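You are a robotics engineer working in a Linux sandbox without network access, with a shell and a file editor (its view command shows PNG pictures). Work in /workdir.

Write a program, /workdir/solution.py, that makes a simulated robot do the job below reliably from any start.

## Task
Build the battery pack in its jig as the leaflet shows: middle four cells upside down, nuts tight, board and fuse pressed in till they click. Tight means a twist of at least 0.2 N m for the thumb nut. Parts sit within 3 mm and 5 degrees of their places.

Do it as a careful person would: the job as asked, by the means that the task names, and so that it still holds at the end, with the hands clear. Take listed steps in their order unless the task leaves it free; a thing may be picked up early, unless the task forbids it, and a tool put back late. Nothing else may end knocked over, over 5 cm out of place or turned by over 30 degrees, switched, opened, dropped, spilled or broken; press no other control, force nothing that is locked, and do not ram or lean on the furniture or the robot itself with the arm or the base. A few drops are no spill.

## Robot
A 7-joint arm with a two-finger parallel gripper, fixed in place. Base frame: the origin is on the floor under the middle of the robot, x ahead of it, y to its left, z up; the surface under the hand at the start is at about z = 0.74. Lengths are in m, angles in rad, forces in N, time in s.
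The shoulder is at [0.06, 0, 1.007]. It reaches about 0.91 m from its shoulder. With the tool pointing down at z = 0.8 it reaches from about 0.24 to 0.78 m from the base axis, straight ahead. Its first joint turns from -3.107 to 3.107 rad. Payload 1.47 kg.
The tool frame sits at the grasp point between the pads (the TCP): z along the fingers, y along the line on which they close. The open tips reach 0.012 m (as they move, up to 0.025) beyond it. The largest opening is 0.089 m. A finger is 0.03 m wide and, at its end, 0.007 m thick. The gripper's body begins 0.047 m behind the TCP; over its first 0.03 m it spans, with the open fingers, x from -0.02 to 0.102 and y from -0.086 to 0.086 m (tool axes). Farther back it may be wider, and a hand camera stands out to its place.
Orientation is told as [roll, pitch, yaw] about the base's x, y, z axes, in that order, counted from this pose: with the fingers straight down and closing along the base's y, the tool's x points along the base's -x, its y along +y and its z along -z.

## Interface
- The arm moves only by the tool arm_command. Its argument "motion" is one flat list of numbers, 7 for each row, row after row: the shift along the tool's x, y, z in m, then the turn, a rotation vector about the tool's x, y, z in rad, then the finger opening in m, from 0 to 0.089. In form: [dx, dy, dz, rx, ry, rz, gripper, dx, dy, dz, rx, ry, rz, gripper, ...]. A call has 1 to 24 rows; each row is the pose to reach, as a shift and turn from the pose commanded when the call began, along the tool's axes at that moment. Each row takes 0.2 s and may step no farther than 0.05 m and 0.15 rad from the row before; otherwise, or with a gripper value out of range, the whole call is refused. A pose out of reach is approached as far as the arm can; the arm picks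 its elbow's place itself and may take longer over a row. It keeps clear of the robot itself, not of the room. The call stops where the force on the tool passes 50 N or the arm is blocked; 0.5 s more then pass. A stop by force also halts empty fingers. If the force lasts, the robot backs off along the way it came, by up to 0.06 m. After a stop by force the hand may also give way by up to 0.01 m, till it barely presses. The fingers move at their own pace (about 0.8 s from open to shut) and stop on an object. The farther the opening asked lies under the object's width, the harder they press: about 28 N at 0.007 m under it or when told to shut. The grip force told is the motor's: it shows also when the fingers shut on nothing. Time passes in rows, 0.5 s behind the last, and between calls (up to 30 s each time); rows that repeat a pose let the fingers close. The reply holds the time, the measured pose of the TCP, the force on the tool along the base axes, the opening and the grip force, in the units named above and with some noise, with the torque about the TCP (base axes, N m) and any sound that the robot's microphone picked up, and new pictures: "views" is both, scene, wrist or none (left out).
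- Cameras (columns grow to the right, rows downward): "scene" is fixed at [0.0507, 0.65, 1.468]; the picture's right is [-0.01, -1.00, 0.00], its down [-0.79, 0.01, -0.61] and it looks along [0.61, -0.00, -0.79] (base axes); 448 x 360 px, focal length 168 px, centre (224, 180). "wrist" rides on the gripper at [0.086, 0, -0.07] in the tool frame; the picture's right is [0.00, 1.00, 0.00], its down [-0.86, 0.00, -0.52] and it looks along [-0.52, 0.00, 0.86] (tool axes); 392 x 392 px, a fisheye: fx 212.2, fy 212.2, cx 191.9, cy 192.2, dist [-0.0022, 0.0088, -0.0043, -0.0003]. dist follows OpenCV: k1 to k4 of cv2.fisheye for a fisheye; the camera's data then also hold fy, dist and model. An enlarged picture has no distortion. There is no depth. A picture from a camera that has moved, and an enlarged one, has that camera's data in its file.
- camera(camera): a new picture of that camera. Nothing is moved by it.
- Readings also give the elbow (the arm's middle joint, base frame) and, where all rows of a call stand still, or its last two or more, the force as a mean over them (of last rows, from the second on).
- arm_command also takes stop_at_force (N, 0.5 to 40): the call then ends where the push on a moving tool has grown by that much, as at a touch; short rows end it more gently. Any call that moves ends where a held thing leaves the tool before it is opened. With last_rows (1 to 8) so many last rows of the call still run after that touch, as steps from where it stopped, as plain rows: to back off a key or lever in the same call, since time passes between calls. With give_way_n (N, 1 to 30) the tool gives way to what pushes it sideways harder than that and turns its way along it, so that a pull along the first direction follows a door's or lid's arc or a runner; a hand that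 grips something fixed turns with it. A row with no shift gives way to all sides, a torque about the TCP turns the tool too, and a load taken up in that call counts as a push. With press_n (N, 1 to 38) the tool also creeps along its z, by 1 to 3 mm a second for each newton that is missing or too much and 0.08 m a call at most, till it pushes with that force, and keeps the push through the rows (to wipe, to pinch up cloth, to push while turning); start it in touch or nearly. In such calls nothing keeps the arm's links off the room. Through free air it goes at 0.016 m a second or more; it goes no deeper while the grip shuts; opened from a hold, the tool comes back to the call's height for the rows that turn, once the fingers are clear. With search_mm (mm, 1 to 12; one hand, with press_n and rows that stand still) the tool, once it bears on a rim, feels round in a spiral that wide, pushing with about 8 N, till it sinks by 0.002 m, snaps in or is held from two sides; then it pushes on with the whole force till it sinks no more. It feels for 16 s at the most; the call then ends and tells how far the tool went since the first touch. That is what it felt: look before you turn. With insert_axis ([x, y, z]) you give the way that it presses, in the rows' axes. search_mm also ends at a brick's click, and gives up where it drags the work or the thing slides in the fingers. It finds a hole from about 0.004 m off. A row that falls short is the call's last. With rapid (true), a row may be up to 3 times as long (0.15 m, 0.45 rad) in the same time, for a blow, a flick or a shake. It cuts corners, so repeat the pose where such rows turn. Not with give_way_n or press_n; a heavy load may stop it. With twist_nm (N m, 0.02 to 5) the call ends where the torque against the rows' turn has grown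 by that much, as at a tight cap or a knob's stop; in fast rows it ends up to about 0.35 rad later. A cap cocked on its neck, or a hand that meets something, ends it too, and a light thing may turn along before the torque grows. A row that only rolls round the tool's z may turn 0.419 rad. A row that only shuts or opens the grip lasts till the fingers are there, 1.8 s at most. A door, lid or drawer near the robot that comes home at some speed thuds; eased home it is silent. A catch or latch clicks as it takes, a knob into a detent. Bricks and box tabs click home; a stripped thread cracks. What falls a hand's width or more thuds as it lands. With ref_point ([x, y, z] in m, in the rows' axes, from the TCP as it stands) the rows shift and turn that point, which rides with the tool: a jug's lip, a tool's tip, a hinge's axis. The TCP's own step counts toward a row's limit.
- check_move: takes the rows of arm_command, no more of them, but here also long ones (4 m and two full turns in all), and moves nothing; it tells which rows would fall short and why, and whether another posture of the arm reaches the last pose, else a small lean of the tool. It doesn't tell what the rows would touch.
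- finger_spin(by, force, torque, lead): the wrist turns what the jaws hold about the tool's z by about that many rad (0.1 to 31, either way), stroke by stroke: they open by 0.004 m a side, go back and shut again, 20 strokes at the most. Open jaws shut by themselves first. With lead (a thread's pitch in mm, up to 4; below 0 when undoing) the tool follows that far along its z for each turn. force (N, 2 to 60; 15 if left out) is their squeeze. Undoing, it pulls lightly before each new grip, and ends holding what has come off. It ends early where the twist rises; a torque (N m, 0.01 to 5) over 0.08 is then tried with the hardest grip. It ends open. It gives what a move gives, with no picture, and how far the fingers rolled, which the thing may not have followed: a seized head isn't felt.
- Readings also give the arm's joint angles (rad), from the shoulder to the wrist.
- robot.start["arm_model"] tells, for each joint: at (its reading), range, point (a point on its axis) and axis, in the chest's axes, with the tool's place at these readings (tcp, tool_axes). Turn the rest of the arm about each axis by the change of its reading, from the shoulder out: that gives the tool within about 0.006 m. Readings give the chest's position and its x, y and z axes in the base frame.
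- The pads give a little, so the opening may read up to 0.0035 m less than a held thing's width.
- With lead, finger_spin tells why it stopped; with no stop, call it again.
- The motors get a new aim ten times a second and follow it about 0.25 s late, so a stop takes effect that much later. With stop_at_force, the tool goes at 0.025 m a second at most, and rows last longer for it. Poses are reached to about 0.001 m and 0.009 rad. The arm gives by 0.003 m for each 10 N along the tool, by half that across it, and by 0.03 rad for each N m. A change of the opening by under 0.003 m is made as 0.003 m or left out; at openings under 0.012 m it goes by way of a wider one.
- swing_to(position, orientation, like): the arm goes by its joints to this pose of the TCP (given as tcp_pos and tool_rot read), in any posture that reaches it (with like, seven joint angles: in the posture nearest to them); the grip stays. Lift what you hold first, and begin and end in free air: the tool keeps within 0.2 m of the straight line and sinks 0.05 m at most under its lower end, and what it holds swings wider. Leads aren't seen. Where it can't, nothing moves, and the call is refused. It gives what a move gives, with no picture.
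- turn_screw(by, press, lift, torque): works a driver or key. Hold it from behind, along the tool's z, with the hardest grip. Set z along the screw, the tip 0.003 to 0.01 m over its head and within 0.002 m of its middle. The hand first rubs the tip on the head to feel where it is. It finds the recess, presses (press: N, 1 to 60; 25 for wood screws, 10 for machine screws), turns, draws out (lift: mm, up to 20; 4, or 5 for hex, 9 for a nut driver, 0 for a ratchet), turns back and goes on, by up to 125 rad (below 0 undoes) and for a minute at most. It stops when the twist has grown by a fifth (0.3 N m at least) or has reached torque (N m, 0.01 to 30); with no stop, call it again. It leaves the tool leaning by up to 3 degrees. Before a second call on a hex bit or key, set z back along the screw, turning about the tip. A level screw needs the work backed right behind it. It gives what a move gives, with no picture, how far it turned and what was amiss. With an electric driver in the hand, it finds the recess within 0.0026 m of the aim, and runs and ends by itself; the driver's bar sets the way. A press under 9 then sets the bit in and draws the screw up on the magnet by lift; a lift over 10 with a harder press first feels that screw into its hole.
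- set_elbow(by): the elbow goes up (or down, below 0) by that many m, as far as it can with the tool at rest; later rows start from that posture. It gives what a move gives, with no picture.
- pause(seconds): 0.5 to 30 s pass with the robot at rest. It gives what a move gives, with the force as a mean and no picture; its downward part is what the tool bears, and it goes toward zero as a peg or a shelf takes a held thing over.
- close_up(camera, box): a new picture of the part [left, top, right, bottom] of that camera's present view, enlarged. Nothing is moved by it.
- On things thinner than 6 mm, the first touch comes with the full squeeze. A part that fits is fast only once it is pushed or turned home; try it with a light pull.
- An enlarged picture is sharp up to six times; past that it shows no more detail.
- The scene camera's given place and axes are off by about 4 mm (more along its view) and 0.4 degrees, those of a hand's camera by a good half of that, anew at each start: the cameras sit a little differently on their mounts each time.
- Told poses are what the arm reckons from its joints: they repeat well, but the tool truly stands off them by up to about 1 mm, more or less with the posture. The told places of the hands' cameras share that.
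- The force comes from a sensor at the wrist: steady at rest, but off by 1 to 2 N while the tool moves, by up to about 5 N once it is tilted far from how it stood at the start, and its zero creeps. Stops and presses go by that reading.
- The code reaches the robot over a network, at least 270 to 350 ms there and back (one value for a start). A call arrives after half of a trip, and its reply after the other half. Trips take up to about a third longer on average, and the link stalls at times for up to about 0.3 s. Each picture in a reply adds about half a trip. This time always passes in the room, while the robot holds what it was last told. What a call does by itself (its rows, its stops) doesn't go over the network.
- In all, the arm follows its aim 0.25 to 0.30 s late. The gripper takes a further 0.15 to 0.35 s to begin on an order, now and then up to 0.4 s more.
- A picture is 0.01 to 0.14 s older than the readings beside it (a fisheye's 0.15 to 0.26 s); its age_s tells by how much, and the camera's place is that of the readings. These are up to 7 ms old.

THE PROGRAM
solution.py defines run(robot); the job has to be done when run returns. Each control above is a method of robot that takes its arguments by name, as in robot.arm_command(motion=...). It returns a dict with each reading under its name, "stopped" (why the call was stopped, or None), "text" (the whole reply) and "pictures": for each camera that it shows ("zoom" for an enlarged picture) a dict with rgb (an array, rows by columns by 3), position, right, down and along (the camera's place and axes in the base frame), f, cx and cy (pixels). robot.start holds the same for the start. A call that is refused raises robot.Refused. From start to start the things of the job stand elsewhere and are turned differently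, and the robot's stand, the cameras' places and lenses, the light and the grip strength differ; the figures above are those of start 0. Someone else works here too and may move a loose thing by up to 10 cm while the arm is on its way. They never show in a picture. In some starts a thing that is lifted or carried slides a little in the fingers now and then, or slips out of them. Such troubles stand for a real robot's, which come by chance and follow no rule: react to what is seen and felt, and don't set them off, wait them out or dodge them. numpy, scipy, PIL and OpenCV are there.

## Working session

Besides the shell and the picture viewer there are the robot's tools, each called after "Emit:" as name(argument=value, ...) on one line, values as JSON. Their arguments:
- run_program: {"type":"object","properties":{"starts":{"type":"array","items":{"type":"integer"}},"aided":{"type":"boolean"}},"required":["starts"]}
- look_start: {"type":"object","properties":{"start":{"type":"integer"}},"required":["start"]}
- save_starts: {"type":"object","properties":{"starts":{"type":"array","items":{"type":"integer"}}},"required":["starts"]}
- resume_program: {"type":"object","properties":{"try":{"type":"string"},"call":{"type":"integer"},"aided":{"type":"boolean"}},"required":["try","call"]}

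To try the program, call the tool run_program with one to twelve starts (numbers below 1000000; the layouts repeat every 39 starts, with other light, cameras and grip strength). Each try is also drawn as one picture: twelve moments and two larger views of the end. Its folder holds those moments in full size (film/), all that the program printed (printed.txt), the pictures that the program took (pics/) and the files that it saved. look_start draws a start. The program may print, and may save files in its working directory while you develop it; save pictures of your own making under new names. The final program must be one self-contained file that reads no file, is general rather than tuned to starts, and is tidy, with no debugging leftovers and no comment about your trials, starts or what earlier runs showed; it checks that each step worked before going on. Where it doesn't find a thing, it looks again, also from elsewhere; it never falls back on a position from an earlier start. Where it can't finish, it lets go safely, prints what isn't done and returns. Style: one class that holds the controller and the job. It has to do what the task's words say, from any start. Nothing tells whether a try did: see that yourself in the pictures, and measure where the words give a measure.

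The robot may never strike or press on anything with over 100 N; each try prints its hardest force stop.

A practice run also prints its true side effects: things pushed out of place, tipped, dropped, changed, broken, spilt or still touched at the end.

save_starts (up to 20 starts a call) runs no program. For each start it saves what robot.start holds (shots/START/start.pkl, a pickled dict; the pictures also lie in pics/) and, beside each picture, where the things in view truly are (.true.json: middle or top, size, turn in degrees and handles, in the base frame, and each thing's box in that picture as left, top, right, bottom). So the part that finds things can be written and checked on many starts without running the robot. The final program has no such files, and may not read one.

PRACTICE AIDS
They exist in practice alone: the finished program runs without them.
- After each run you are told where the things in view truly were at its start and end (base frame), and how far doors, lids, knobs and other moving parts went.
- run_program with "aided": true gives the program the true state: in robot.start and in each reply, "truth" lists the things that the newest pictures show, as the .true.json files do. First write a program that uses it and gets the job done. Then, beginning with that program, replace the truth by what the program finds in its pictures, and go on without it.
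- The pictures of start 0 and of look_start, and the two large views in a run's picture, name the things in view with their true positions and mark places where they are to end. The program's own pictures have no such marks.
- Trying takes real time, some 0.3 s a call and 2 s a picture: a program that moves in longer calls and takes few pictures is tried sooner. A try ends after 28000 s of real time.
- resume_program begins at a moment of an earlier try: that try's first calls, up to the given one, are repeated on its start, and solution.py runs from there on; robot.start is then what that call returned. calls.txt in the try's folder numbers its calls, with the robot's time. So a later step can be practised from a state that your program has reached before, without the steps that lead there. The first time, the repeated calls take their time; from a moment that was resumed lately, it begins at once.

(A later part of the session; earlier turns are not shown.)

```bash
cd /workdir; cat src/4_arm.py
```

```text
# ---------------------------------------------------------------- the job

CRUISE = TABLE + 0.135
HOVER = 0.06
ATTEMPTS = 7
SPARE = 0.013
RAKE = 0.012
MAP_STEP, MAP_REACH = 0.004, 1.1
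FIXED = (LEAFLET, JIG, TRAY, REST)
CARRIERS = (LID, UPPER, BOARD)
ON_SURFACE = [0.01, 0.01, 0.0002, 0.002, 0.002, 0.2]
ANYHOW = [0.005, 0.005, 0.005, 0.1, 0.1, 0.2]
LEANING = [0.003, 0.003, 0.0004, 0.04, 0.04, 0.01]
IN_PLACE = [0.001, 0.001, 0.0004, 0.005, 0.005, 0.01]
GIVE = np.array([0.00015, 0.00015, 0.0003])
PROBES = [(0, 0), (1.4, 0), (-1.4, 0), (0, 1.4), (0, -1.4), (2.8, 0), (-2.8, 0), (2, 2), (-2, -2), (2, -2), (-2, 2)]
TIGHT = 0.35
SEEN = 0.25


class PackBuilder:
    """Drives the arm, keeps a map of the things on the table and builds the pack.

    A step that doesn't work out raises RuntimeError and is then tried again.
    """

    def __init__(self, robot):
        self.robot, self.arm = robot, arm_of(robot.start)
        self.things, self.shunned, self.avoided = [], [], []
        self.jig = self.held = self.grasp = None
        self.clicked, self.idle = False, np.zeros(3)
        self.mat = np.zeros((round(2 * MAP_REACH / MAP_STEP),) * 2, bool)
        self.note(robot.start)
        self.aim, self.opening = self.tool, OPEN
        self.lens = robot.start["pictures"]["wrist"]
        self.mount, self.mount_error = inv(self.tool) @ camera_pose(self.lens), np.eye(4)

    # ------------------------------------------------------------ moving

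    def note(self, reply):
        self.tool = pose(*reply["tcp_pos"])
        self.tool[:3, :3] = Rotation.from_euler("xyz", reply["tool_rot"]).as_matrix() @ FINGERS_DOWN
        self.joints, self.gap = np.array(reply["joint angles"]), reply["finger_gap"]
        self.force = np.array(reply["contact_force"])
        self.clicked |= any(sound in str(reply.get("heard")) for sound in ("snap", "click"))
        if self.held:
            self.held.pose = self.tool @ inv(self.grasp.tool)
        return reply

    def call(self, control, **arguments):
        """Runs one of the robot's controls that move, and notes its readings."""
        try:
            return self.note(getattr(self.robot, control)(**arguments))
        except self.robot.Refused as refusal:
            raise RuntimeError(f"{control} was refused: {refusal}") from None

    def follow(self, way, **options):
        """Goes through these poses, a row for each. Gives the reply; "stopped" tells of a stop."""
        for first in range(0, len(way), 24):
            rows = [[*untwist(inv(self.aim) @ T), self.opening] for T in way[first:first + 24]]
            reply = self.call("arm_command", motion=np.ravel(rows).tolist(), **options)
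            self.aim = way[first + len(rows) - 1]
            if reply["stopped"] or norm(self.aim[:3, 3] - self.tool[:3, 3]) > 0.002:
                self.aim = self.tool
            if reply["stopped"]:
                break
        if self.held and (self.is_empty(self.grasp) or "left the tool" in (reply["stopped"] or "")):
            self.forget(self.held)
            name, self.held = self.held.part.name, None
            raise RuntimeError(f"the {name} slipped out of the fingers")
        return reply

    def is_empty(self, grasp):
        """Whether the fingers have closed farther than they can with this grasp."""
        return self.gap < max(grasp.width - 0.0045, grasp.width / 4)

    def line(self, start, goal, pace):
        step = untwist(inv(start) @ goal)
        count = int(np.ceil(max(norm(step[:3]) / pace, norm(step[3:]) / 0.12, 0.5)))
        return [start @ twist(step * k / count) for k in range(1, count + 1)]

    def move(self, goal, pace=0.03):
        """Goes straight to a pose through free air."""
        for _ in range(2):
            stopped = self.follow(self.line(self.aim, goal, pace))["stopped"]
            if stopped or norm(goal[:3, 3] - self.tool[:3, 3]) < 0.002:
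                break
        if stopped or norm(goal[:3, 3] - self.tool[:3, 3]) > 0.005:
            self.shunned.append(goal)
            raise RuntimeError(f"the arm didn't get where it should: {stopped}")

    def feel(self, goal, force=6, pace=0.003):
        """Goes straight down to a pose, or till it touches something. Gives how far it stayed short."""
        self.idle = self.force
        self.follow(self.line(self.aim, goal, pace), stop_at_force=force)
        return self.tool[2, 3] - goal[2, 3]

    def push(self, force, way=0.01, over=None):
        """Presses down with this force, or till the tool has sunk by way.

        The tool gives way to the sides; only a little, if it is to stay over a pose.
        """
        floor = self.tool[2, 3] - way
        for _ in range(16):
            excess = self.force - self.idle - [0, 0, force]
            if (abs(excess[2]) < 2.5 and (over is not None or norm(excess[:2]) < 4.5)) or self.tool[2, 3] < floor:
                break
            step = self.tool[:3, :3] @ (GIVE * (excess @ self.tool[:3, :3]))
            if over is not None:
                step[:2] = 0.4 * step[:2] + 0.7 * (over - self.tool)[:2, 3]
            self.follow([pose(*step[:2], np.clip(step[2], -0.003, 0.008)) @ self.aim])
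        self.aim = self.tool

    def settle(self, goal, within=0.00035):
        """Comes down to a pose anew till it is met closely, as the arm leaves out very small steps.

        With a load, it is the load's origin that has to meet its place.
        """
        aim, spot = goal, inv(self.grasp.tool)[:3, 3] if self.held else np.zeros(3)
        for attempt in range(8):
            error = apply(goal - self.tool, spot)[:2]
            there = abs(goal[2, 3] - self.tool[2, 3]) < MM and angle_between(goal, self.tool) < 0.007
            if there and norm(error) < within * (1 + attempt / 8):
                return
            aim = pose(*error * (0, 0.8, 0.4)[min(attempt, 2)]) @ aim
            aside = pose(0.002, -0.002, 0.006) @ aim @ pose(yaw=0.02 * (-1) ** attempt)
            self.follow([aside, aside, raised(aim, 0.005), raised(aim, 0.003), raised(aim, 0.0015), aim])

    def grip(self, opening):
        self.opening = float(np.clip(opening, 0, OPEN))
        self.follow([self.aim])

    def aloft(self, tool):
        """A pose over this one at which the hand and its load clear all but the leaflet, as far as it is in reach."""
        lift = max(0.0, CRUISE - self.body(tool)[:, 2].min())
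        inward = self.arm.points[0, :2] - tool[:2, 3]
        for share, way in product((1, 0.6, 0.3), (0, 0.01, -0.01, 0.02, -0.02, 0.04, -0.04, 0.07, -0.07)):
            over = pose(*inward / norm(inward) * way * share, lift * share) @ tool
            if posture(self.arm, over) is not None:
                return over
        return tool

    def swing(self, goal, splits=3):
        """Goes to a pose by the joints, by way of further poses if need be. Tells whether it found a way."""
        joints = posture(self.arm, goal)
        if joints is None:
            return False
        way = [forward(self.arm, angles)[0] for angles in np.linspace(self.joints, joints, 17)]
        if self.is_clear(way[1:-1], 0.015):
            angles = Rotation.from_matrix(goal[:3, :3] @ FINGERS_DOWN).as_euler("xyz")
            try:
                reply = self.call("swing_to", position=goal[:3, 3].tolist(), orientation=angles.tolist(),
                                  like=joints.tolist())
            except RuntimeError:
                pass
            else:
                self.aim = self.tool if reply["stopped"] else goal
                if reply["stopped"]:
                    self.follow([self.aim])
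                    raise RuntimeError(f"a swing was stopped: {reply['stopped']}")
                return True
        middle, shoulder = way[8].copy(), self.arm.points[0, :2]
        out = (way[0][:2, 3] + goal[:2, 3]) / 2 - shoulder
        middle[:2, 3] = shoulder + out * np.clip(norm(out), 0.42, 0.52) / norm(out)
        middle[2, 3] = max(way[0][2, 3], goal[2, 3]) + 0.02
        return splits > 0 and self.swing(self.aloft(middle), splits - 1) and self.swing(goal, splits - 1)

    def travel(self, goal):
        """Goes to a pose: straight where it is near and the way is clear, else up, across and down."""
        near = apart(self.aim, goal) < 0.12 and angle_between(self.aim, goal) < 0.3
        if not (near and self.is_clear(self.line(self.aim, goal, 0.01), 0.006)):
            self.rise()
            if not self.swing(self.aloft(goal)):
                self.shunned.append(goal)
                raise RuntimeError("there is no clear way to a pose")
        if norm(untwist(inv(self.aim) @ goal)) > 1e-4:
            self.move(goal)

    def rise(self):
        over = self.aloft(self.aim)
        if over[2, 3] > self.aim[2, 3] + 0.005:
            self.move(over)

    # ------------------------------------------------------------ room for the hand

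    def body(self, tool):
        """Points on the hand and on what it holds, with the tool at this pose."""
        points = list(hand_skin(round(self.gap, 3)))
        if self.held:
            points.append(apply(inv(self.grasp.tool), self.held.part.skin))
        return apply(tool, np.vstack(points))

    def room(self, points, own=None):
        """The least distance, up to 3 cm, of these points from the table and the things on the map."""
        least = min(0.03, points[:, 2].min() - TABLE)
        for thing in self.things:
            if thing is not own and thing is not self.held and thing.part is not TUMBLED:
                ends = apply(thing.pose, thing.part.corners)
                near = points[((points > ends.min(0) - least) & (points < ends.max(0) + least)).all(1)]
                if len(near):
                    near = apply(inv(thing.pose), near)
                    least = min(least, *[distance_to(solid, near).min() for solid in thing.part.solids])
        return least

    def is_clear(self, way, margin):
        return all(self.room(self.body(tool)) > margin for tool in way)

    def has_room(self, tool, width, spare, own=None):
        """Whether the hand, gripping this width and opened by spare, keeps clear of everything."""
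        for gap in (width + spare, width):
            fingers, rest = (apply(tool, points) for points in hand_skin(round(gap, 3)))
            if self.room(fingers + [0, 0, 0.0015], own) < 0.002 or self.room(rest, own) < 0.007:
                return False
        return True

    def reaches(self, tool):
        """Whether the arm gets to this pose and to the one from which it comes down to it."""
        if any(apart(tool, bad) < 0.02 and angle_between(tool, bad) < 0.1 for bad in self.shunned):
            return False
        low = posture(self.arm, tool)
        high = None if low is None else posture(self.arm, raised(tool, HOVER))
        return high is not None and np.abs(high - low).max() < 0.8

    def equals(self, part, T):
        """The poses that a part's symmetry makes the same as T."""
        return [T @ pose(yaw=yaw) for yaw in turns((part.symmetry or 24) if upright(T) else 1)]

    def ways_to_take(self, thing, grasps, shift=np.eye(4)):
        """The poses of a (shifted) thing, grasps and openings with which the hand can take it, best first."""
        for grasp in grasps:
            poses = [T for T in self.equals(thing.part, shift @ thing.pose) if self.reaches(T @ grasp.tool)]
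            poses.sort(key=lambda T: angle_between(T @ grasp.tool, self.aim))
            for spare, T in product((SPARE + 0.005, SPARE, SPARE - 0.006), poses):
                if self.has_room(T @ grasp.tool, grasp.width, spare, thing):
                    yield T, grasp, min(spare, SPARE)

    def free_spots(self, size):
        """Places on the mat, in easy reach, with this much room around them; the roomiest first."""
        free = self.mat.astype(np.uint8)
        for thing in self.things:
            if thing is not self.held:
                corners = (apply(thing.pose, thing.part.corners)[:, 1::-1] + MAP_REACH) / MAP_STEP
                cv2.fillConvexPoly(free, cv2.convexHull(corners.astype(np.int32)), 0)
        for spot in self.avoided:
            cv2.circle(free, [int(v) for v in (spot[::-1] + MAP_REACH) / MAP_STEP], 3, 0, -1)
        room = cv2.distanceTransform(free, cv2.DIST_L2, 5)[::5, ::5] * MAP_STEP
        spots, room = np.argwhere(room > size) * 5 * MAP_STEP - MAP_REACH, room[room > size]
        radius = norm(spots - self.arm.points[0, :2], axis=1)
        cost = 0.05 * norm(spots - self.jig.pose[:2, 3], axis=1) - np.minimum(room, 0.08)
        easy = (radius > 0.33) & (radius < 0.62)
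        return spots[easy][cost[easy].argsort()][:60]
```

```bash
cd /workdir; cat src/5_see.py
```

```text
    # ------------------------------------------------------------ looking

    def view_of(self, picture):
        self.tool = camera_pose(picture) @ inv(self.mount)
        if self.held:
            self.held.pose = self.tool @ inv(self.grasp.tool)
        view = make_view(picture, camera_pose(picture) @ self.mount_error)
        view.blockers = [(None, self.tool, hand_solids(self.gap))]
        view.blockers += [(thing, thing.pose, thing.part.solids) for thing in self.things]
        return view

    def close_up(self, points):
        """An enlarged view of the place of these points."""
        pixels = project(make_view(self.lens, self.tool @ self.mount @ self.mount_error), points)
        size = len(self.lens["rgb"])
        half = np.clip(np.ptp(pixels, axis=0).max() / 2 + 10, size / 12, size / 2 - 30)
        middle = np.clip((pixels.min(0) + pixels.max(0)) / 2, half, size - half)
        reply = self.robot.close_up(camera="wrist", box=[int(v) for v in (*middle - half, *middle + half)])
        return self.view_of(reply["pictures"]["zoom"])

    def viewpoint(self, target, heading, tilt, distance):
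        """The tool's pose at which the camera looks at a point from this far."""
        tool = tool_pose(0, 0, 0, heading, tilt)
        return pose(*(target - apply(tool @ self.mount, [0, 0, distance]))) @ tool

    def viewpoints(self, target, distance):
        """The free poses from which the camera looks down at a point, the handiest first."""
        tools = [self.viewpoint(target, heading_of(self.aim) + turn, tilt, distance)
                 for tilt in (15, 0, 30, 45, 60) for turn in sorted(wrap(turns(12)), key=abs)]
        tools = [tool for tool in tools if self.reaches(tool) and self.is_clear([tool], 0.015)]
        if not tools:
            raise RuntimeError("a thing lies where it can't be looked at")
        return tools

    def covered(self, view):
        """The pixels that show the hand, its load or the fisheye's rim."""
        size = len(view.image)
        steps = np.arange(1.5, size, 4)
        pixels, eye = np.stack(np.meshgrid(steps, steps), -1), view.camera[:3, 3]
        far = apply(view.camera, 0.5 * rays(view, pixels))
        mask = norm(pixels - view.centre, axis=-1) > view.f[0]
        for thing, T, solids in view.blockers:
            if thing is None or thing is self.held:
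                for solid in solids:
                    mask |= hides(solid, apply(inv(T), eye), apply(inv(T), far))
        mask = cv2.resize(mask.astype(np.uint8), (size, size), interpolation=cv2.INTER_NEAREST)
        return cv2.dilate(mask, np.ones((7, 7), np.uint8)) > 0

    def look(self, picture=None):
        """Takes a picture and brings the map up to date with it."""
        view = self.view_of(picture or self.robot.camera(camera="wrist")["pictures"]["wrist"])
        view.plan = plan_of(view, self.covered(view))
        seen = np.argwhere(view.plan[::2, ::2] == MAT) * 2 * MM - PLAN_REACH + view.camera[:2, 3]
        self.mat[self.on_map(seen)] = True
        view.blockers = [entry for entry in view.blockers if not entry[0] or not self.is_loose(entry[0])]
        for part in SOUGHT:
            if part is not JIG or not self.jig:
                self.update(view, part)
                view.blockers += [(thing, thing.pose, part.solids) for thing in self.loose(part)]
        return view

    def on_map(self, places):
        return tuple(np.clip((places + MAP_REACH) / MAP_STEP, 0, len(self.mat) - 1).astype(int).T)

    def is_loose(self, thing):
        return not thing.in_pack and thing is not self.held

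    def loose(self, part):
        return [thing for thing in self.things if thing.part is part and self.is_loose(thing)]

    def add(self, part, T, score=1.0):
        self.things.append(SimpleNamespace(part=part, pose=T, score=score, doubts=0, in_pack=False))
        return self.things[-1]

    def forget(self, thing):
        self.things = [other for other in self.things if other is not thing]

    def update(self, view, part):
        """Moves, adds and drops the map's things of one kind by what a view shows."""
        found = []
        for score, T in candidates(view, part, TABLE + 0.018 * (part is LID), 0.45):
            T = self.grounded(view, part, T)
            anchors = apply(T, part.marks[0][0]) + [0, 0, 0.002]
            if (in_sight(view, anchors) & steep(view, anchors, 1.4)).mean() > 0.6 and not self.clashes(part, T):
                found.append((score, T))
        middle, size = part.corners.mean(0), np.ptp(part.corners, axis=0)[:2].max()
        for thing in self.loose(part):
            away = [norm(apply(T, middle) - apply(thing.pose, middle)) for _, T in found]
            if away and min(away) < max(0.012, 0.15 * size):
                score, T = found.pop(int(np.argmin(away)))
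                if score > part.sure and (score > thing.score or min(away) > 0.0035):
                    thing.pose, thing.score = self.refined(view, thing, T), score
            elif part not in FIXED and (self.in_plain_sight(view, thing) or self.clashes(part, thing.pose)):
                self.forget(thing)
                self.trace_('gone', thing)  #DBG
        for score, T in found:
            if score > part.sure:
                thing = self.add(part, T, score)
                thing.pose = self.refined(view, thing, T)
                self.trace_('new', thing)  #DBG
        for thing in sorted(self.loose(part), key=lambda thing: -thing.score)[1:] if part in FIXED else ():
            self.forget(thing)
        for lid in self.loose(LID) if part is LID else ():
            rest = (self.loose(REST) or [self.add(REST, lid.pose)])[0]
            rest.pose = lid.pose if apart(rest.pose, lid.pose) < 0.015 else rest.pose

    def clashes(self, part, T):
        """Whether a part at this pose would stand inside a big thing that stays put, or is a piece of another."""
        if part in FIXED or part is LID:
            return False
        if part is TUMBLED and any(norm(apply(thing.pose, points)[:, :2] - T[:2, 3], axis=1).min() < 0.023
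                                   for thing in self.things for points, colours in thing.part.marks[:1]
                                   if colours & (RED | ORANGE) and thing.part is not TUMBLED):
            return True
        points = apply(T, part.skin)
        inside = [distance_to(solid, apply(inv(thing.pose), points)) < 0 for thing in self.things
                  if thing.part in FIXED and (thing.part, part) != (TRAY, CELL) for solid in thing.part.solids]
        return np.any(inside, 0).mean() > 0.15

    def refined(self, view, thing, T):
        return fit([view], thing, T, ON_SURFACE, 0.005)[0] if len(thing.part.skin) > 100 else T

    def in_plain_sight(self, view, thing):
        points = apply(thing.pose, np.vstack([points for points, _ in thing.part.marks]))
        shown = on_plan(view, points[:, 0] + 1j * points[:, 1], points[:, 2]) > 0
        return (in_sight(view, points + [0, 0, 0.002], thing) & steep(view, points, 1.0) & shown).mean() > 0.95

    def grounded(self, view, part, T):
        """A pose on the table, moved along the line of sight onto what the thing lies on."""
        if part in FIXED or part is LID:
            return T
        eye, seen = view.camera[:3, 3], apply(T, part.marks[0][0]).mean(0)
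        for carrier in [thing for kind in CARRIERS + (TRAY, REST) if kind is not part for thing in self.loose(kind)]:
            middle, half, _ = carrier.part.solids[0]
            height = carrier.pose[2, 3] + middle[2] + half[2] - TABLE
            shift = (eye - seen) / (eye - seen)[2] * (0.004 if carrier.part is TRAY and part is CELL else height)
            if (np.abs(apply(inv(carrier.pose), seen + shift) - middle)[:2] < half[:2]).all():
                return pose(*shift) @ T
        return T

    def measure(self, thing):
        """Measures a loose thing in a close-up. Tells whether it is what the map takes it for."""
        part, T = thing.part, thing.pose
        view, guesses = self.close_up(apply(T, part.corners)), [T]
        if part is SHORT_STRIP:
            guesses.append(T @ CROSSWISE)
        if part is LYING_CELL:
            guesses = [max((T, T @ UPSIDE_DOWN), key=lambda T: shows(view, apply(T, BAND), DARK))]
        if part is LID:
            way = view.camera[:3, 3] - T[:3, 3]
            guesses = [pose(*way / way[2] * (TABLE + height - T[2, 3])) @ T for height in (0.018, 0)]
        T, share = max((best_fit(view, thing, guesses, ON_SURFACE, reach) for reach in (0.003, 0.007)),
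                       key=lambda result: result[1])
        if share < 0.7:
            tilted, more = fit([view], thing, T, ANYHOW)
            T, share = (tilted, more) if more > share + 0.15 else (T, share)
        self.debug('measure', view, thing, T, share)  #DBG
        if share > 0.5:
            thing.pose, thing.score = T, 2.0
        return share > 0.5

    def measure_tumbled(self, fuse):
        """Looks at a fuse from three sides and notes it as tumbled. Gives its body's axes; None if it is none."""
        middle = apply(fuse.pose, fuse.part.corners.mean(0))
        tools, views = self.viewpoints(middle, 0.19), []
        self.opening = OPEN
        for _ in range(3):
            away = [min((apart(tool @ self.mount, view.camera) for view in views), default=0) for tool in tools]
            self.travel(tools[np.argmax(away)])
            views.append(self.close_up(middle + grid((-25, 25), (-25, 25), [0])))
        T, miss = min((fit_block(views, FUSE_BODY, colours, middle) for colours in (ORANGE, ORANGE | YELLOW)),
                      key=lambda result: result[1])
        print('   tumbled', self.robot.n, T[:3].round(3).tolist(), miss)  #DBG
        if miss > MM:
            fuse.doubts += 1
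            return None
        self.things = [thing for thing in self.things if thing.part not in (FUSE, TUMBLED)] + [fuse]
        fuse.part, fuse.pose = TUMBLED, pose(*T[:3, 3])
        return T[:3, :3].T

    def check_hold(self, view=None):
        """Looks at the held thing and corrects where it is taken to sit in the fingers."""
        view = view or self.close_up(apply(self.held.pose, self.held.part.corners))
        pinch = self.tool @ pose(z=tip_of(self.gap) - 0.006)
        slacks = ([0.0005, 0.0003, 0.0005, 0.003, 0.006, 0.004], [0.003, 0.0005, 0.004, 0.03, 0.1, 0.01])
        T, share = fit([view], self.held, self.held.pose, slacks[0], 0.002, pinch)
        best = share + 0.15
        for slide, turn in product((0, 0.005), (0, 8, -8)) if share < 0.65 else ():
            guess = raised(pinch @ pitch(turn) @ inv(pinch) @ self.held.pose, -slide)
            slipped, more = fit([view], self.held, guess, slacks[1], 0.004, pinch)
            if more > best:
                T, share, best = slipped, more, more
        self.debug('hold', view, self.held, T, share, pinch)  #DBG
        self.held.pose, self.grasp = T, SimpleNamespace(tool=inv(T) @ self.tool, width=self.grasp.width)
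        return share > 0.35

    def find_socket(self, seat):
        """Measures the held fuse and its socket in one close-up. Gives the fuse's seat as it shows there."""
        view = self.close_up(np.vstack([apply(self.held.pose, FUSE.corners), apply(seat, SOCKET.corners)]))
        if not self.check_hold(view):
            raise RuntimeError("the fuse doesn't sit in the fingers as it should")
        view.blockers = [entry for entry in view.blockers if not entry[0] or entry[0] is self.held]
        socket, guesses = SimpleNamespace(part=SOCKET, pose=seat), [raised(seat, way * MM) for way in (0, 0.8, -0.8)]
        T, share = best_fit(view, socket, guesses, [0.0008] * 3 + [0.001, 0.001, 0.003], 0.0012)
        self.debug('socket', view, socket, T, share, seat)  #DBG
        return T if share > 0.6 else seat

    def sits(self, thing, target):
        """Measures a thing in the pack in a close-up. Tells whether it is at its place."""
        view = self.close_up(apply(target, thing.part.corners))
        T, share = fit([view], thing, target, IN_PLACE, 0.002)
        best = max(share + 0.2, 0.6)
        for slack, reach in ((LEANING, 0.004), (ANYHOW, 0.006)):
            if share < 0.55:
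                askew, more = fit([view], thing, target, slack, reach)
                T, share = (askew, more) if more > best else (T, share)
        T = T if share >= 0.55 else target
        self.debug('sits', view, thing, T, share)  #DBG
        thing.pose, thing.score, way, turn = T, share, 0.0027, 4.5
        if thing.part in (CELL, LYING_CELL):
            top, way, turn = T if T[2, 2] > 0 else T @ UPSIDE_DOWN, 0.004, 6
            if (shows(view, apply(top, circle(6.8, 70, 16)), RED) > 0.25) != (T[2, 2] > 0):
                return False
        return (share > SEEN and norm(apply(T - target, thing.part.corners.mean(0))) < way
                and angle_between(T, target) < np.radians(turn))

    def sits_as_seen_from_above(self, thing, target):
        self.travel(self.viewpoints(apply(target, thing.part.corners.mean(0)), 0.22)[0])
        return self.sits(thing, target)

    def is_seated(self, thing, target):
        return self.sits(thing, target) or self.sits_as_seen_from_above(thing, target)

    def survey(self, wide=False):
        """Looks over the table from a fan of places; wide, also from others, near and far."""
        out = self.jig.pose[:2, 3] - self.arm.points[0, :2]
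        fan = [(turn, 0.52, 1.02, 20) for turn in (40, 20, 0, -20, -40)]
        if wide:
            fan = [(turn, radius, 0.98, tilt) for radius, tilt, turns_ in (
                (0.56, 20, range(-60, 61, 20)), (0.34, 0, range(70, -71, -28))) for turn in turns_]
        if wrap(self.joints[0] - np.arctan2(out[1], out[0])) < 0:
            fan.reverse()
        for turn, radius, height, tilt in fan:
            self.look_from(np.arctan2(out[1], out[0]) + np.radians(turn), radius, height, tilt)

    def look_from(self, azimuth, radius, height, tilt):
        """Looks outwards and down from a place that is told from the shoulder, if the hand gets there."""
        place = self.arm.points[0, :2] + radius * np.array([np.cos(azimuth), np.sin(azimuth)])
        tool = tool_pose(*place, height, azimuth, tilt)
        if self.reaches(tool) and self.is_clear([tool], 0.025):
            with suppress(RuntimeError):
                self.travel(tool)
            self.look()

    def find_jig(self):
        """Looks for the jig, first where the mat shows, then farther and farther round."""
        self.look(self.lens)
        shoulder, searched = self.arm.points[0, :2], False
        for turn, radius in zip((0, -20, 20, 0, -15, 15, -45, 45, -80, 80), [0.44] * 3 + [0.55] * 3 + [0.44] * 4):
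            known = [thing.pose[:2, 3] for thing in self.loose(JIG)] or np.argwhere(self.mat) * MAP_STEP - MAP_REACH
            out = (np.mean(known, 0) if len(known) else self.tool[:2, 3]) - shoulder
            azimuth = np.arctan2(out[1], out[0]) + np.radians(turn if searched or not self.loose(JIG) else 0)
            searched = bool(self.loose(JIG))
            self.look_from(azimuth, radius, 1.05, 26)
            if self.loose(JIG) and self.loose(LEAFLET):
                return
        if not self.loose(JIG):
            raise RuntimeError("the jig isn't to be seen")

    def calibrate(self):
        """Measures the jig from several sides, and with it how the camera sits on its mount."""
        jig = self.loose(JIG)[0]
        middle, views = apply(jig.pose, [0, 0, 0.03]), []
        out = middle[:2] - self.arm.points[0, :2]
        self.mount_error = np.eye(4)
        for turn, tilt in ((-2.7, 0), (-1.6, 0), (0, 30), (0, -12), (1.6, 0), (2.7, 0)):
            tool = self.viewpoint(middle, np.arctan2(out[1], out[0]) + turn, tilt, 0.25)
            if self.reaches(tool) and self.is_clear([tool], 0.02):
                self.travel(tool)
                views.append(self.close_up(apply(jig.pose, grid((-112, 112), (-28, 28), [26]))))
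        T, error, share = fit_mount(views, jig)
        for view in views[2:3]: self.debug('jig', view, jig, T, share)  #DBG
        if len(views) < 3 or share < 0.6:
            raise RuntimeError("the jig couldn't be measured")
        self.things = [thing for thing in self.things if thing.part in FIXED and thing.part is not REST]
        self.jig, self.mount_error, jig.pose, jig.in_pack = jig, error, T, True
```

```bash
cd /workdir; cat src/6_job.py
```

```text
    # ------------------------------------------------------------ handling

    def find(self, *parts):
        """The loose things of these kinds, the surest first; looks round if none is beyond doubt."""
        for search in range(3):
            known = sorted((thing for part in parts for thing in self.loose(part)),
                           key=lambda thing: (thing.doubts, parts.index(thing.part), -thing.score))
            if known and known[0].doubts <= search + 1:
                return [thing for thing in known if thing.doubts == known[0].doubts]
            if search < 2:
                self.grip(OPEN)
                self.survey(wide=search > 0)
        raise RuntimeError(f"no {parts[0].name} is to be seen")

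    def confirm(self, thing):
        """Makes sure from where the hand is that a thing lies where the map has it, and measures it."""
        self.look()
        if not any(other is thing for other in self.things):
            raise RuntimeError(f"the {thing.part.name} isn't where it was")
        if not self.measure(thing):
            thing.doubts += 1
            raise RuntimeError(f"the {thing.part.name} doesn't look like one from near by")

    def inspect(self, thing):
        """Goes to look at a thing from above."""
        self.opening = max(self.opening, 0.05)
        self.travel(self.viewpoints(apply(thing.pose, thing.part.corners.mean(0)), 0.22)[0])
        self.confirm(thing)

    def take(self, thing, grasps):
        """Picks a thing up. Tells whether there was room for one of these grasps."""
        for looks in range(5):
            way = next(self.ways_to_take(thing, grasps), None)
            if way is None:
                return False
            tool = way[0] @ way[1].tool
            if looks and apart(self.aim, tool) < 0.015 and angle_between(self.aim, tool) < 0.3:
                self.seize(thing, *way)
                self.rise()
                return True
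            self.opening = max(self.opening, 0.05)
            self.travel(raised(tool, HOVER))
            self.confirm(thing)
        raise RuntimeError(f"the {thing.part.name} doesn't stay put")

    def seize(self, thing, T, grasp, spare):
        """Comes down on a thing at the pose T from just over it, grips it and lifts it a little."""
        tool, self.opening = T @ grasp.tool, grasp.width + spare
        over = raised(tool, HOVER)
        self.follow(self.line(self.aim, over, 0.03) + self.line(over, raised(tool, 0.03), 0.008))
        if self.feel(tool) > 0.002 and self.feel(tool, 3) > 0.002:
            self.shunned.append(tool)
            self.move(raised(self.aim, HOVER))
            raise RuntimeError(f"the fingers met something on their way down to the {thing.part.name}")
        self.grip(grasp.width - 0.012)
        if self.is_empty(grasp) or self.gap > grasp.width + 0.003:
            self.grip(grasp.width + spare)
            self.move(raised(self.aim, HOVER))
            raise RuntimeError(f"the fingers didn't close on the {thing.part.name}")
        centred = grasp.tool @ twist(-untwist(inv(self.tool) @ tool) * [1, 0, 1, 0, 1, 0])
        self.held, self.grasp = thing, SimpleNamespace(tool=centred, width=grasp.width)
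        thing.in_pack = False
        self.move(raised(self.aim, 0.025), 0.008)

    def retake(self, thing, way):
        """Picks up a thing that has just been measured."""
        self.travel(raised(way[0] @ way[1].tool, HOVER))
        self.seize(thing, *way)
        self.rise()

    def let_go(self, spare=0.01):
        """Opens the fingers a little and draws them up off the thing."""
        thing, self.held = self.held, None
        self.grip(self.grasp.width + spare)
        across = self.aim[:3, 1]
        self.move(pose(*0.02 * ([0, 0, 1] - across * across[2])) @ self.aim, 0.01)
        return thing

    def set_down(self, part, then=()):
        """Sets the held thing on a free spot of the mat as this part, so that a grasp of then fits it."""
        for _ in range(4):
            T = next(self.places_for(part, then), None)
            if T is None:
                break
            self.travel(raised(T @ self.grasp.tool, HOVER))
            self.look()
            self.check_hold()
            tool = T @ self.grasp.tool
            if self.has_room(raised(tool, 0.002), self.grasp.width, 0.01) and self.has_berth(self.held, T, 0.009):
                self.move(raised(tool, 0.03))
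                if self.feel(raised(tool, -0.003), 3, 0.002) < 0.01:
                    thing = self.let_go()
                    thing.part, thing.pose, thing.doubts = part, T, 0
                    return thing
                self.move(raised(tool, HOVER))
            self.avoided.append(T[:2, 3])
        raise RuntimeError(f"there is no free spot for the {part.name}")

    def has_berth(self, thing, T, margin):
        """Whether a thing at this pose on the mat keeps this far from the others."""
        return self.room(apply(raised(T, margin + MM), thing.part.skin), thing) > margin

    def places_for(self, part, then):
        corners = apply(part.rest, part.corners)
        for margin in (0.012, 0.002):
            for spot in self.free_spots(np.abs(corners[:, :2]).max(0).min() + 2 * margin):
                poses = [pose(*spot, TABLE, yaw) @ part.rest for yaw in turns(12)]
                for T in sorted(poses, key=lambda T: angle_between(T @ self.grasp.tool, self.aim)):
                    tools = [raised(T @ self.grasp.tool, 0.002)] + [T @ grasp.tool for grasp in then[:1]]
                    if self.is_mat(apply(T, part.skin)) and self.has_berth(self.held, T, 0.01 + margin) and all(
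                            self.has_room(tool, grasp.width, SPARE + margin) and self.reaches(tool)
                            for tool, grasp in zip(tools, [self.grasp, *then])):
                        yield T

    def is_mat(self, points):
        return self.mat[self.on_map(points[:, :2])].mean() > 0.9

    def ways_to_shove(self, thing):
        """Poses of the fingertips behind a thing, and shifts after which the hand can take it."""
        points = apply(thing.pose, thing.part.skin)
        foot = np.r_[points[:, :2].mean(0), max(points[:, 2].min(), TABLE)]
        out = foot[:2] - self.arm.points[0, :2]
        walls = [wall for wall in self.things
                 if wall is not thing and distance_to(wall.part.solids[0], apply(inv(wall.pose), points)).min() < 0.03]
        headings = [yaw_of(wall.pose) + turn for wall in walls for turn in turns(4)]
        headings += [np.arctan2(out[1], out[0]) + turn for turn in sorted(wrap(turns(24)), key=abs)]
        for length, heading in product((0.03, 0.07, 0.13, 0.2), headings):
            back, side = pose(yaw=heading)[:3, :2].T
            shifts = [pose(*-back * way) for way in np.linspace(0, length, 7)]
            if not (all(self.has_berth(thing, shift @ thing.pose, 0.0001) for shift in shifts[2:])
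                    and self.is_mat(apply(shifts[-1], points))):
                continue
            behind = foot + back * (((points - foot) @ back).max() + 0.005)
            tools = (fingertips_at(behind + side * aside * MM + back * 0.004 * np.tan(np.radians(tilt)), heading, tilt)
                     for aside in (0, 4, -4, 8, -8, 12, -12) for tilt in (10, 30, 45, 55))
            tool = next((tool for tool in tools if all(self.has_room(raised(shift @ tool, 0.002), RAKE, 0, thing)
                                                       for shift in shifts) and self.reaches(tool)), None)
            if tool is not None and any(self.ways_to_take(thing, thing.part.grasps + thing.part.rough, shifts[-1])):
                yield tool, shifts[-1]

    def shove(self, thing):
        """Pushes a thing over the mat with the fingertips, to where the hand can take it."""
        way = None if thing.part is CELL else next(self.ways_to_shove(thing), None)
        if way is None:
            raise RuntimeError(f"there is no room to take the {thing.part.name}")
        tool, shift = way
        self.grip(RAKE)
        self.travel(raised(tool, 0.025))
        if self.feel(raised(tool, -0.003), 3, 0.002) < 0.005:
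            start = raised(self.aim, 0.002)
            self.follow([start, start])
            self.follow(self.line(start, shift @ start, 0.004), stop_at_force=8)
            thing.pose = pose(*(self.tool - start)[:2, 3] * 0.85) @ thing.pose
        else:
            self.shunned.append(tool)
        self.move(self.aim @ pose(z=-0.03), 0.01)
        self.inspect(thing)

    def topple(self, fuse, face):
        """Tips a fuse that stands on the mat over its face. Tells whether the fingertips had room for that."""
        for side, turn in product((1, -1), turns(4)):
            way = side * face[:2] / norm(face[:2])
            tool = fingertips_at(np.r_[fuse.pose[:2, 3], TABLE + 0.009], np.arctan2(way[1], way[0]) + turn)
            start, end, beyond = (pose(*way * length) @ tool for length in (-0.026, 0.002, 0.025))
            if self.reaches(start) and all(self.has_room(raised(T, -0.006), 0, 0) for T in (start, tool, beyond)):
                self.grip(0)
                self.travel(raised(start, 0.03))
                self.feel(start, 3)
                self.follow(self.line(self.aim, end, 0.004), stop_at_force=4)
                return True
        return False

    def lay_flat(self, fuse):
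        """Sees to a fuse that doesn't lie flat on the mat: topples it, or else carries it to a free spot."""
        axes = self.measure_tumbled(fuse)
        if axes is None:
            return
        if not (abs(axes[0, 2]) < 0.2 and fuse.pose[2, 3] < TABLE + 0.012 and self.topple(fuse, axes[0])):
            heights = np.arange(-4, np.abs(axes[:, 2]) @ FUSE_BODY / MM - 1)
            grasps = (grasp for height, aside in product(heights, (0, 0.002, -0.002))
                      for axis, width in zip(axes, (5, 19)) if abs(axis[2]) < 0.65
                      for grasp in top_grasps(width, height, (0, 4, -4), leans=TILTS + FAR[:1], deep=4,
                                              frame=pose(yaw=np.arctan2(-axis[0], axis[1])) @ pose(y=aside)))
            way = next(self.ways_to_take(fuse, grasps), None)
            if way is None:
                raise RuntimeError("there is no room to take the fuse")
            self.retake(fuse, way)
            self.set_down(TUMBLED)
        self.forget(fuse)
        self.opening = 0.05
        self.move(raised(self.aim, HOVER))
        self.look()

    def put_aside(self, thing, then=()):
        """Moves a thing, with any grasp, to a free spot where a grasp of then fits it."""
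        for tries in range(4):
            if self.take(thing, thing.part.rough + thing.part.grasps):
                return self.set_down(thing.part, then)
            (self.shove if tries else self.inspect)(thing)
        raise RuntimeError(f"there is no room to take the {thing.part.name}")

    def rider_on(self, carrier):
        """A loose thing that lies on this one, if there is any."""
        middle, half, _ = carrier.part.solids[0]
        for thing in sorted(self.things, key=lambda thing: thing.doubts):
            aside = np.abs(apply(inv(carrier.pose), thing.pose[:3, 3]) - middle) - half
            if (self.is_loose(thing) and thing.part not in (*FIXED, carrier.part) and thing.doubts < 2
                    and thing.pose[2, 3] > carrier.pose[2, 3] + 0.003 and aside[:2].max() < 0.005):
                return thing
        return None

    def fetch(self, thing, grasps):
        """Takes a thing with one of these grasps; where none fits, it first moves it to a free spot."""
        for _ in range(5 if thing.part in CARRIERS else 0):
            self.inspect(thing)
            rider = self.rider_on(thing)
            if rider is None:
                break
            (self.lay_flat if rider.part in (FUSE, TUMBLED) else self.put_aside)(rider)
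        if not self.take(thing, grasps):
            self.put_aside(thing, grasps)
            if not self.take(thing, grasps):
                raise RuntimeError(f"there is no room to take the {thing.part.name}")

    # ------------------------------------------------------------ putting parts into the pack

    def placed(self, part, near=None):
        """The thing of this kind that is in the pack (near a pose), if there is one."""
        return next((thing for thing in self.things if thing.part is part and thing.in_pack
                     and (near is None or apart(thing.pose, near) < 0.01)), None)

    def seat(self, x, y, z, base=None):
        """A pose over the jig (mm), in line with a part that is in the pack, if one is given."""
        T = self.placed(base).pose if base else self.jig.pose
        return pose(*T[:2, 3], self.jig.pose[2, 3], yaw_of(T)) @ pose(x * MM, y * MM, z * MM)

    def way_in(self, target):
        """The pose of the held part in the pack, and how far over it the fingers have to let go."""
        ways = []
        for T in self.equals(self.held.part, target):
            tool = T @ self.grasp.tool
            if self.reaches(tool):
                drop = next((drop for drop in np.arange(0, 0.02, MM)
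                             if self.has_room(raised(tool, drop), self.grasp.width, 0.006)), None)
                if drop is not None:
                    ways.append((drop + 0.001 * abs(posture(self.arm, tool)[6]), len(ways), T, drop))
        if not ways:
            raise RuntimeError(f"there is no way to put the {self.held.part.name} in")
        return min(ways)[2:]

    def bears(self, way, force):
        """Presses with this force at most, and takes the load off. Tells whether the tool sank by less than way."""
        level = self.tool[2, 3] - way
        self.push(force, way + MM)
        borne = self.tool[2, 3] > level
        self.push(0)
        return borne

    def hold_over(self, target, height):
        """Brings the held part to this height over a pose, as it is seen to sit in the fingers."""
        for looks in range(3):
            hover = raised(target @ self.grasp.tool, height)
            if looks and norm(hover[:3, 3] - self.aim[:3, 3]) < 0.003 and angle_between(hover, self.aim) < 0.03:
                break
            self.travel(hover)
            if not self.check_hold():
                raise RuntimeError(f"the {self.held.part.name} doesn't sit in the fingers as it should")

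    def insert(self, target, depth, within=0.00035):
        """Lowers the held part to a pose, where it could be stopped at depth over it by a rim.

        Where it is stopped, it is tried a little to each side. Gives the pose that the part is to have.
        """
        name, (target, drop) = self.held.part.name, self.way_in(target)
        self.hold_over(target, depth + 0.008)
        goal, slack = raised(target @ self.grasp.tool, drop), min(0.003, max(depth / 2, 0.002))
        self.settle(raised(goal, depth + 0.006 - drop), within)
        goal = raised(self.aim, goal[2, 3] - self.aim[2, 3])
        for x, y in PROBES:
            tried = pose(*self.jig.pose[:3, :3] @ [x * MM, y * MM, 0]) @ goal
            if x or y:
                over = raised(tried, self.tool[2, 3] - goal[2, 3] + 0.005)
                self.follow([raised(self.aim, 0.005), over])
            short = self.feel(tried, 5, 0.003 if depth > 0.01 else 0.0015)
            print('   insert', name, 'drop', drop, 'probe', x, y, 'short', round(short, 4))  #DBG
            if short < slack or not self.bears(short - slack, 8):
                return target
        self.move(raised(goal, depth + 0.01), 0.008)
        raise RuntimeError(f"the {name} doesn't go in")

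    def plug(self, seat):
        """Pushes the held fuse into its socket, lined up with it by sight. Gives its pose there.

        As the small grip may slip before the fuse clicks, it is pushed only till the springs hold it.
        """
        seat = self.way_in(seat)[0]
        self.hold_over(seat, 0.0145)
        for aside in (0, 0.8, -0.8):
            seen = self.find_socket(seat) @ pose(aside * MM)
            goal = seen @ self.grasp.tool
            self.settle(raised(goal, 0.0095), 0.0003)
            print('   plug', aside, 'settled', (apply(inv(seen), self.held.pose[:3, 3]) / MM).round(2))  #DBG
            height = 0.003 + self.feel(raised(self.aim, -0.0065), 3, 0.0015)
            for force in range(12, 31, 3):
                self.push(force, height - 0.002, goal)
                height = self.tool[2, 3] - goal[2, 3]
                print('   plug', force, (apply(inv(seen), self.held.pose[:3, 3]) / MM).round(2), ((self.force - self.idle) @ seen[:3, :3]).round(1), self.clicked)  #DBG
                if self.clicked or not 0.002 < height < 0.006:
                    break
            self.push(6)
            print('   plug eased', (apply(inv(seen), self.held.pose[:3, 3]) / MM).round(2), ((self.force - self.idle) @ seen[:3, :3]).round(1), self.clicked)  #DBG
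            if height < 0.006:
                return seat if self.clicked else raised(seat, 0.003)
            self.follow([raised(self.aim, 0.005)])
            self.move(raised(goal, 0.0145))
        raise RuntimeError("the fuse doesn't go in")

    def leave(self, target):
        """Lets go of a part in the pack. Tells whether it then sits at its place."""
        thing = self.let_go(0.006)
        thing.pose, thing.in_pack, self.opening = target, True, max(self.opening, 0.05)
        self.move(raised(self.aim, 0.04))
        return self.sits(thing, target)

    def put_in(self, target, depth, within=0.00035):
        """Puts the held part at its place; where it comes to lie askew, it takes it and tries again."""
        thing = self.held
        for _ in range(3):
            seat = self.insert(target, depth, within)
            if self.leave(seat) or self.sits_as_seen_from_above(thing, seat):
                return
            if thing.score < SEEN:
                self.forget(thing)
                break
            way = next(self.ways_to_take(thing, [self.grasp] + thing.part.grasps), None)
            if way is None:
                break
            self.retake(thing, way)
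        raise RuntimeError(f"the {thing.part.name} doesn't sit at its place")

    def press_home(self):
        """Pushes harder and harder till a click is heard; then takes the load off."""
        start = self.tool
        for force in (12, 23, 34, 45):
            self.push(force, over=start)
            print('   push', force, self.tool[:3, 3], self.force, self.clicked)  #DBG
            if self.clicked:
                break
        self.push(0)

    def press_on(self, part, seat):
        """Presses a part home with the fingertips. Tells whether they met it where it should be."""
        top = max((middle + [0, 0, half[2]] for middle, half, _ in part.solids), key=lambda point: point[2])
        tools = [fingertips_at(apply(seat, top), yaw_of(seat) + turn) for turn in turns(4)]
        tool = next((tool for tool in tools if self.reaches(tool)), tools[0])
        self.grip(0)
        self.travel(raised(tool, 0.02))
        met = 0.002 < self.feel(raised(tool, -0.004), 3, 0.002) < 0.012
        print('   fingertips', round((self.tool - tool)[2, 3], 4))  #DBG
        if met:
            self.press_home()
        self.move(raised(self.aim, 0.03))
        self.grip(0.05)
        self.move(raised(self.aim, 0.03))
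        return met

    def click_home(self, thing, seat):
        """Makes sure that a part in the pack has clicked and sits; if not, it is pressed home."""
        seat = min(self.equals(thing.part, seat), key=lambda T: angle_between(T, thing.pose))
        left = thing.pose
        if self.clicked and self.is_seated(thing, seat):
            return
        if thing.score < SEEN:
            self.sits_as_seen_from_above(thing, left)
        if thing.score < SEEN or not self.press_on(thing.part, seat):
            self.forget(thing)
            raise RuntimeError(f"the {thing.part.name} hasn't stayed in its place")
        if not (self.clicked and self.is_seated(thing, seat)):
            raise RuntimeError(f"the {thing.part.name} hasn't clicked home")

    # ------------------------------------------------------------ the steps

    def get_ready(self):
        self.find_jig()
        self.calibrate()
        self.survey()

    def next_cell(self, grasps):
        """A cell to go on with: one that lies, else one that stands outside the tray, else any."""
        cells = sorted(self.find(CELL, LYING_CELL), key=lambda cell: (
            cell.part is CELL, cell.pose[2, 3] > TABLE + 0.002, apart(cell.pose, self.jig.pose)))
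        handy = (cell for cell in cells if cell.part is LYING_CELL or any(self.ways_to_take(cell, grasps)))
        return next(handy, cells[0])

    def set_cell(self, x, y):
        """Sets a cell in. One that goes upside down is first laid down and then taken by its other end."""
        turned = abs(x) < 25
        cell = self.next_cell(PLUS_END if turned else CELL.grasps)
        if cell.part is CELL and turned:
            self.fetch(cell, PLUS_END)
            self.set_down(LYING_CELL, MINUS_END)
        if cell.part is LYING_CELL:
            self.fetch(cell, MINUS_END if turned else PLUS_END)
        else:
            self.fetch(cell, CELL.grasps)
        self.put_in(self.seat(x, y, 6) @ (UPSIDE_DOWN if turned else np.eye(4)), 0.07, 0.001)

    def set_part(self, part, x, z, depth, base=None):
        self.fetch(self.find(part)[0], part.grasps)
        self.put_in(self.seat(x, 0, z, base), depth)

    def set_nut(self, x):
        """Starts a nut on its stud, if there is none yet, and runs it down till it is tight."""
        seat = self.seat(x, 0, 83)
        nut = self.placed(NUT, seat)
        if nut:
            way = next(self.ways_to_take(nut, NUT.grasps), None)
            if way is None:
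                raise RuntimeError("there is no room for the fingers round a nut")
            self.opening = way[1].width + way[2]
            self.travel(raised(way[0] @ way[1].tool, 0.02))
            self.feel(way[0] @ way[1].tool)
        else:
            self.fetch(self.find(NUT)[0], NUT.grasps)
            self.insert(raised(seat, 0.0065), 0.0035)
            if self.tool[2, 2] > -np.cos(0.04):
                raise RuntimeError("the nut has tilted in the fingers")
            self.follow([self.aim @ pose(yaw=0.3 * k) for k in range(1, 8)], press_n=5, twist_nm=0.15)
            nut, self.held = self.held, None
            nut.in_pack = True
        tight = self.tighten(nut, seat)
        self.opening = 0.05
        self.move(raised(self.aim, HOVER), 0.015)
        if not (tight and self.sits(nut, seat)):
            raise RuntimeError("a nut isn't tight on the lid")

    def tighten(self, nut, seat):
        """Turns the nut between the fingers till it is tight. Tells whether it came tight."""
        axis, home = self.tool[:2, 3], (seat @ NUT.grasps[0].tool)[2, 3]
        for _ in range(6):
            reply = self.call("finger_spin", by=31, lead=1.0, torque=TIGHT)
            self.aim, self.opening = self.tool, self.gap
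            nut.pose = raised(seat, max(0, self.tool[2, 3] - home))
            if self.gap < 0.028:
                self.forget(nut)
                break
            slipped_at = re.search(r"about ([\d.]+) N m", reply["stopped"] or "")
            if "rose to the torque" in (reply["stopped"] or "") or (slipped_at and float(slipped_at[1]) > 0.75 * TIGHT):
                return True
            if self.tool[2, 3] < home - 0.002:
                break
            self.settle(tool_pose(*axis, self.tool[2, 3], heading_of(self.tool)), 0.0006)
        return False

    def set_board(self):
        seat = self.seat(12.5, 0, 83.3)
        seat[:2, 3] = (self.placed(LONG_STRIP).pose[:2, 3] + self.placed(SHORT_STRIP).pose[:2, 3]) / 2
        if not self.placed(BOARD):
            self.fetch(self.find(BOARD)[0], BOARD.grasps)
            self.clicked = False
            seat = raised(self.insert(raised(seat, 0.004), 0.009), -0.004)
            self.press_home()
            self.leave(seat)
        self.click_home(self.placed(BOARD), seat)

    def flat_fuse(self):
        """The fuse, once it lies flat on the mat."""
        for _ in range(6):
            fuse = self.find(FUSE, TUMBLED)[0]
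            if fuse.part is FUSE and not fuse.doubts and fuse.pose[2, 3] < TABLE + 0.006:
                return fuse
            self.lay_flat(fuse)
        raise RuntimeError("the fuse doesn't come to lie flat")

    def set_fuse(self):
        seat = self.seat(16, 0, 91.6, BOARD)
        if not self.placed(FUSE):
            self.fetch(self.flat_fuse(), FUSE.grasps)
            self.clicked = False
            self.leave(self.plug(seat))
        self.click_home(self.placed(FUSE), seat)

    def steps(self):
        return [("finding the jig and the parts", self.get_ready),
                *[(f"cell {k + 1}", self.set_cell, x, y) for k, (x, y) in enumerate(POCKETS)],
                ("upper cell holder", self.set_part, UPPER, 0, 64, 0.030),
                ("long strip", self.set_part, LONG_STRIP, -25.4, 76, 0.003, UPPER),
                ("short strip", self.set_part, SHORT_STRIP, 50.4, 76, 0.003, UPPER),
                ("lid", self.set_part, LID, 0, 78, 0.019),
                ("first nut", self.set_nut, STUDS[0]),
                ("second nut", self.set_nut, STUDS[1]),
                ("tightening the first nut again", self.set_nut, STUDS[0]),
                ("circuit board", self.set_board),
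                ("fuse", self.set_fuse)]

    def recover(self):
        """Frees the hand after a step went wrong, and looks at what is there."""
        if not self.held and self.opening < self.gap - 0.002:
            self.grip(self.gap + 0.008)
        self.rise()
        if self.held:
            self.check_hold()
            self.set_down(self.held.part)
            self.rise()
        self.grip(OPEN)
        self.look()

    def give_up(self):
        """Lets go safely: on a free spot, or else on whatever lies below."""
        with suppress(RuntimeError):
            self.recover()
        with suppress(RuntimeError):
            if self.held:
                self.feel(raised(self.aim, TABLE - self.body(self.aim)[:, 2].min()), 3)
                self.let_go()

    def build(self, steps):
        """Does the steps in their order. Gives the names of those that aren't done."""
        for done, (name, step, *arguments) in enumerate(steps):
            for attempt in range(ATTEMPTS):
                if attempt % 4 == 0:
                    self.shunned.clear()
                try:
                    if attempt:
                        self.recover()
                    step(*arguments)
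                    break
                except RuntimeError as trouble:
                    print(f"{name}: {trouble}")
            else:
                self.give_up()
                return [name for name, *_ in steps[done:]]
        return []

    def work(self):
        undone = self.build(self.steps())
        with suppress(RuntimeError):
            self.rise()
            self.move(raised(self.aim, HOVER))
        print("Not done: " + ", ".join(undone) if undone else "The pack is built.")


def run(robot):
    PackBuilder(robot).work()
```

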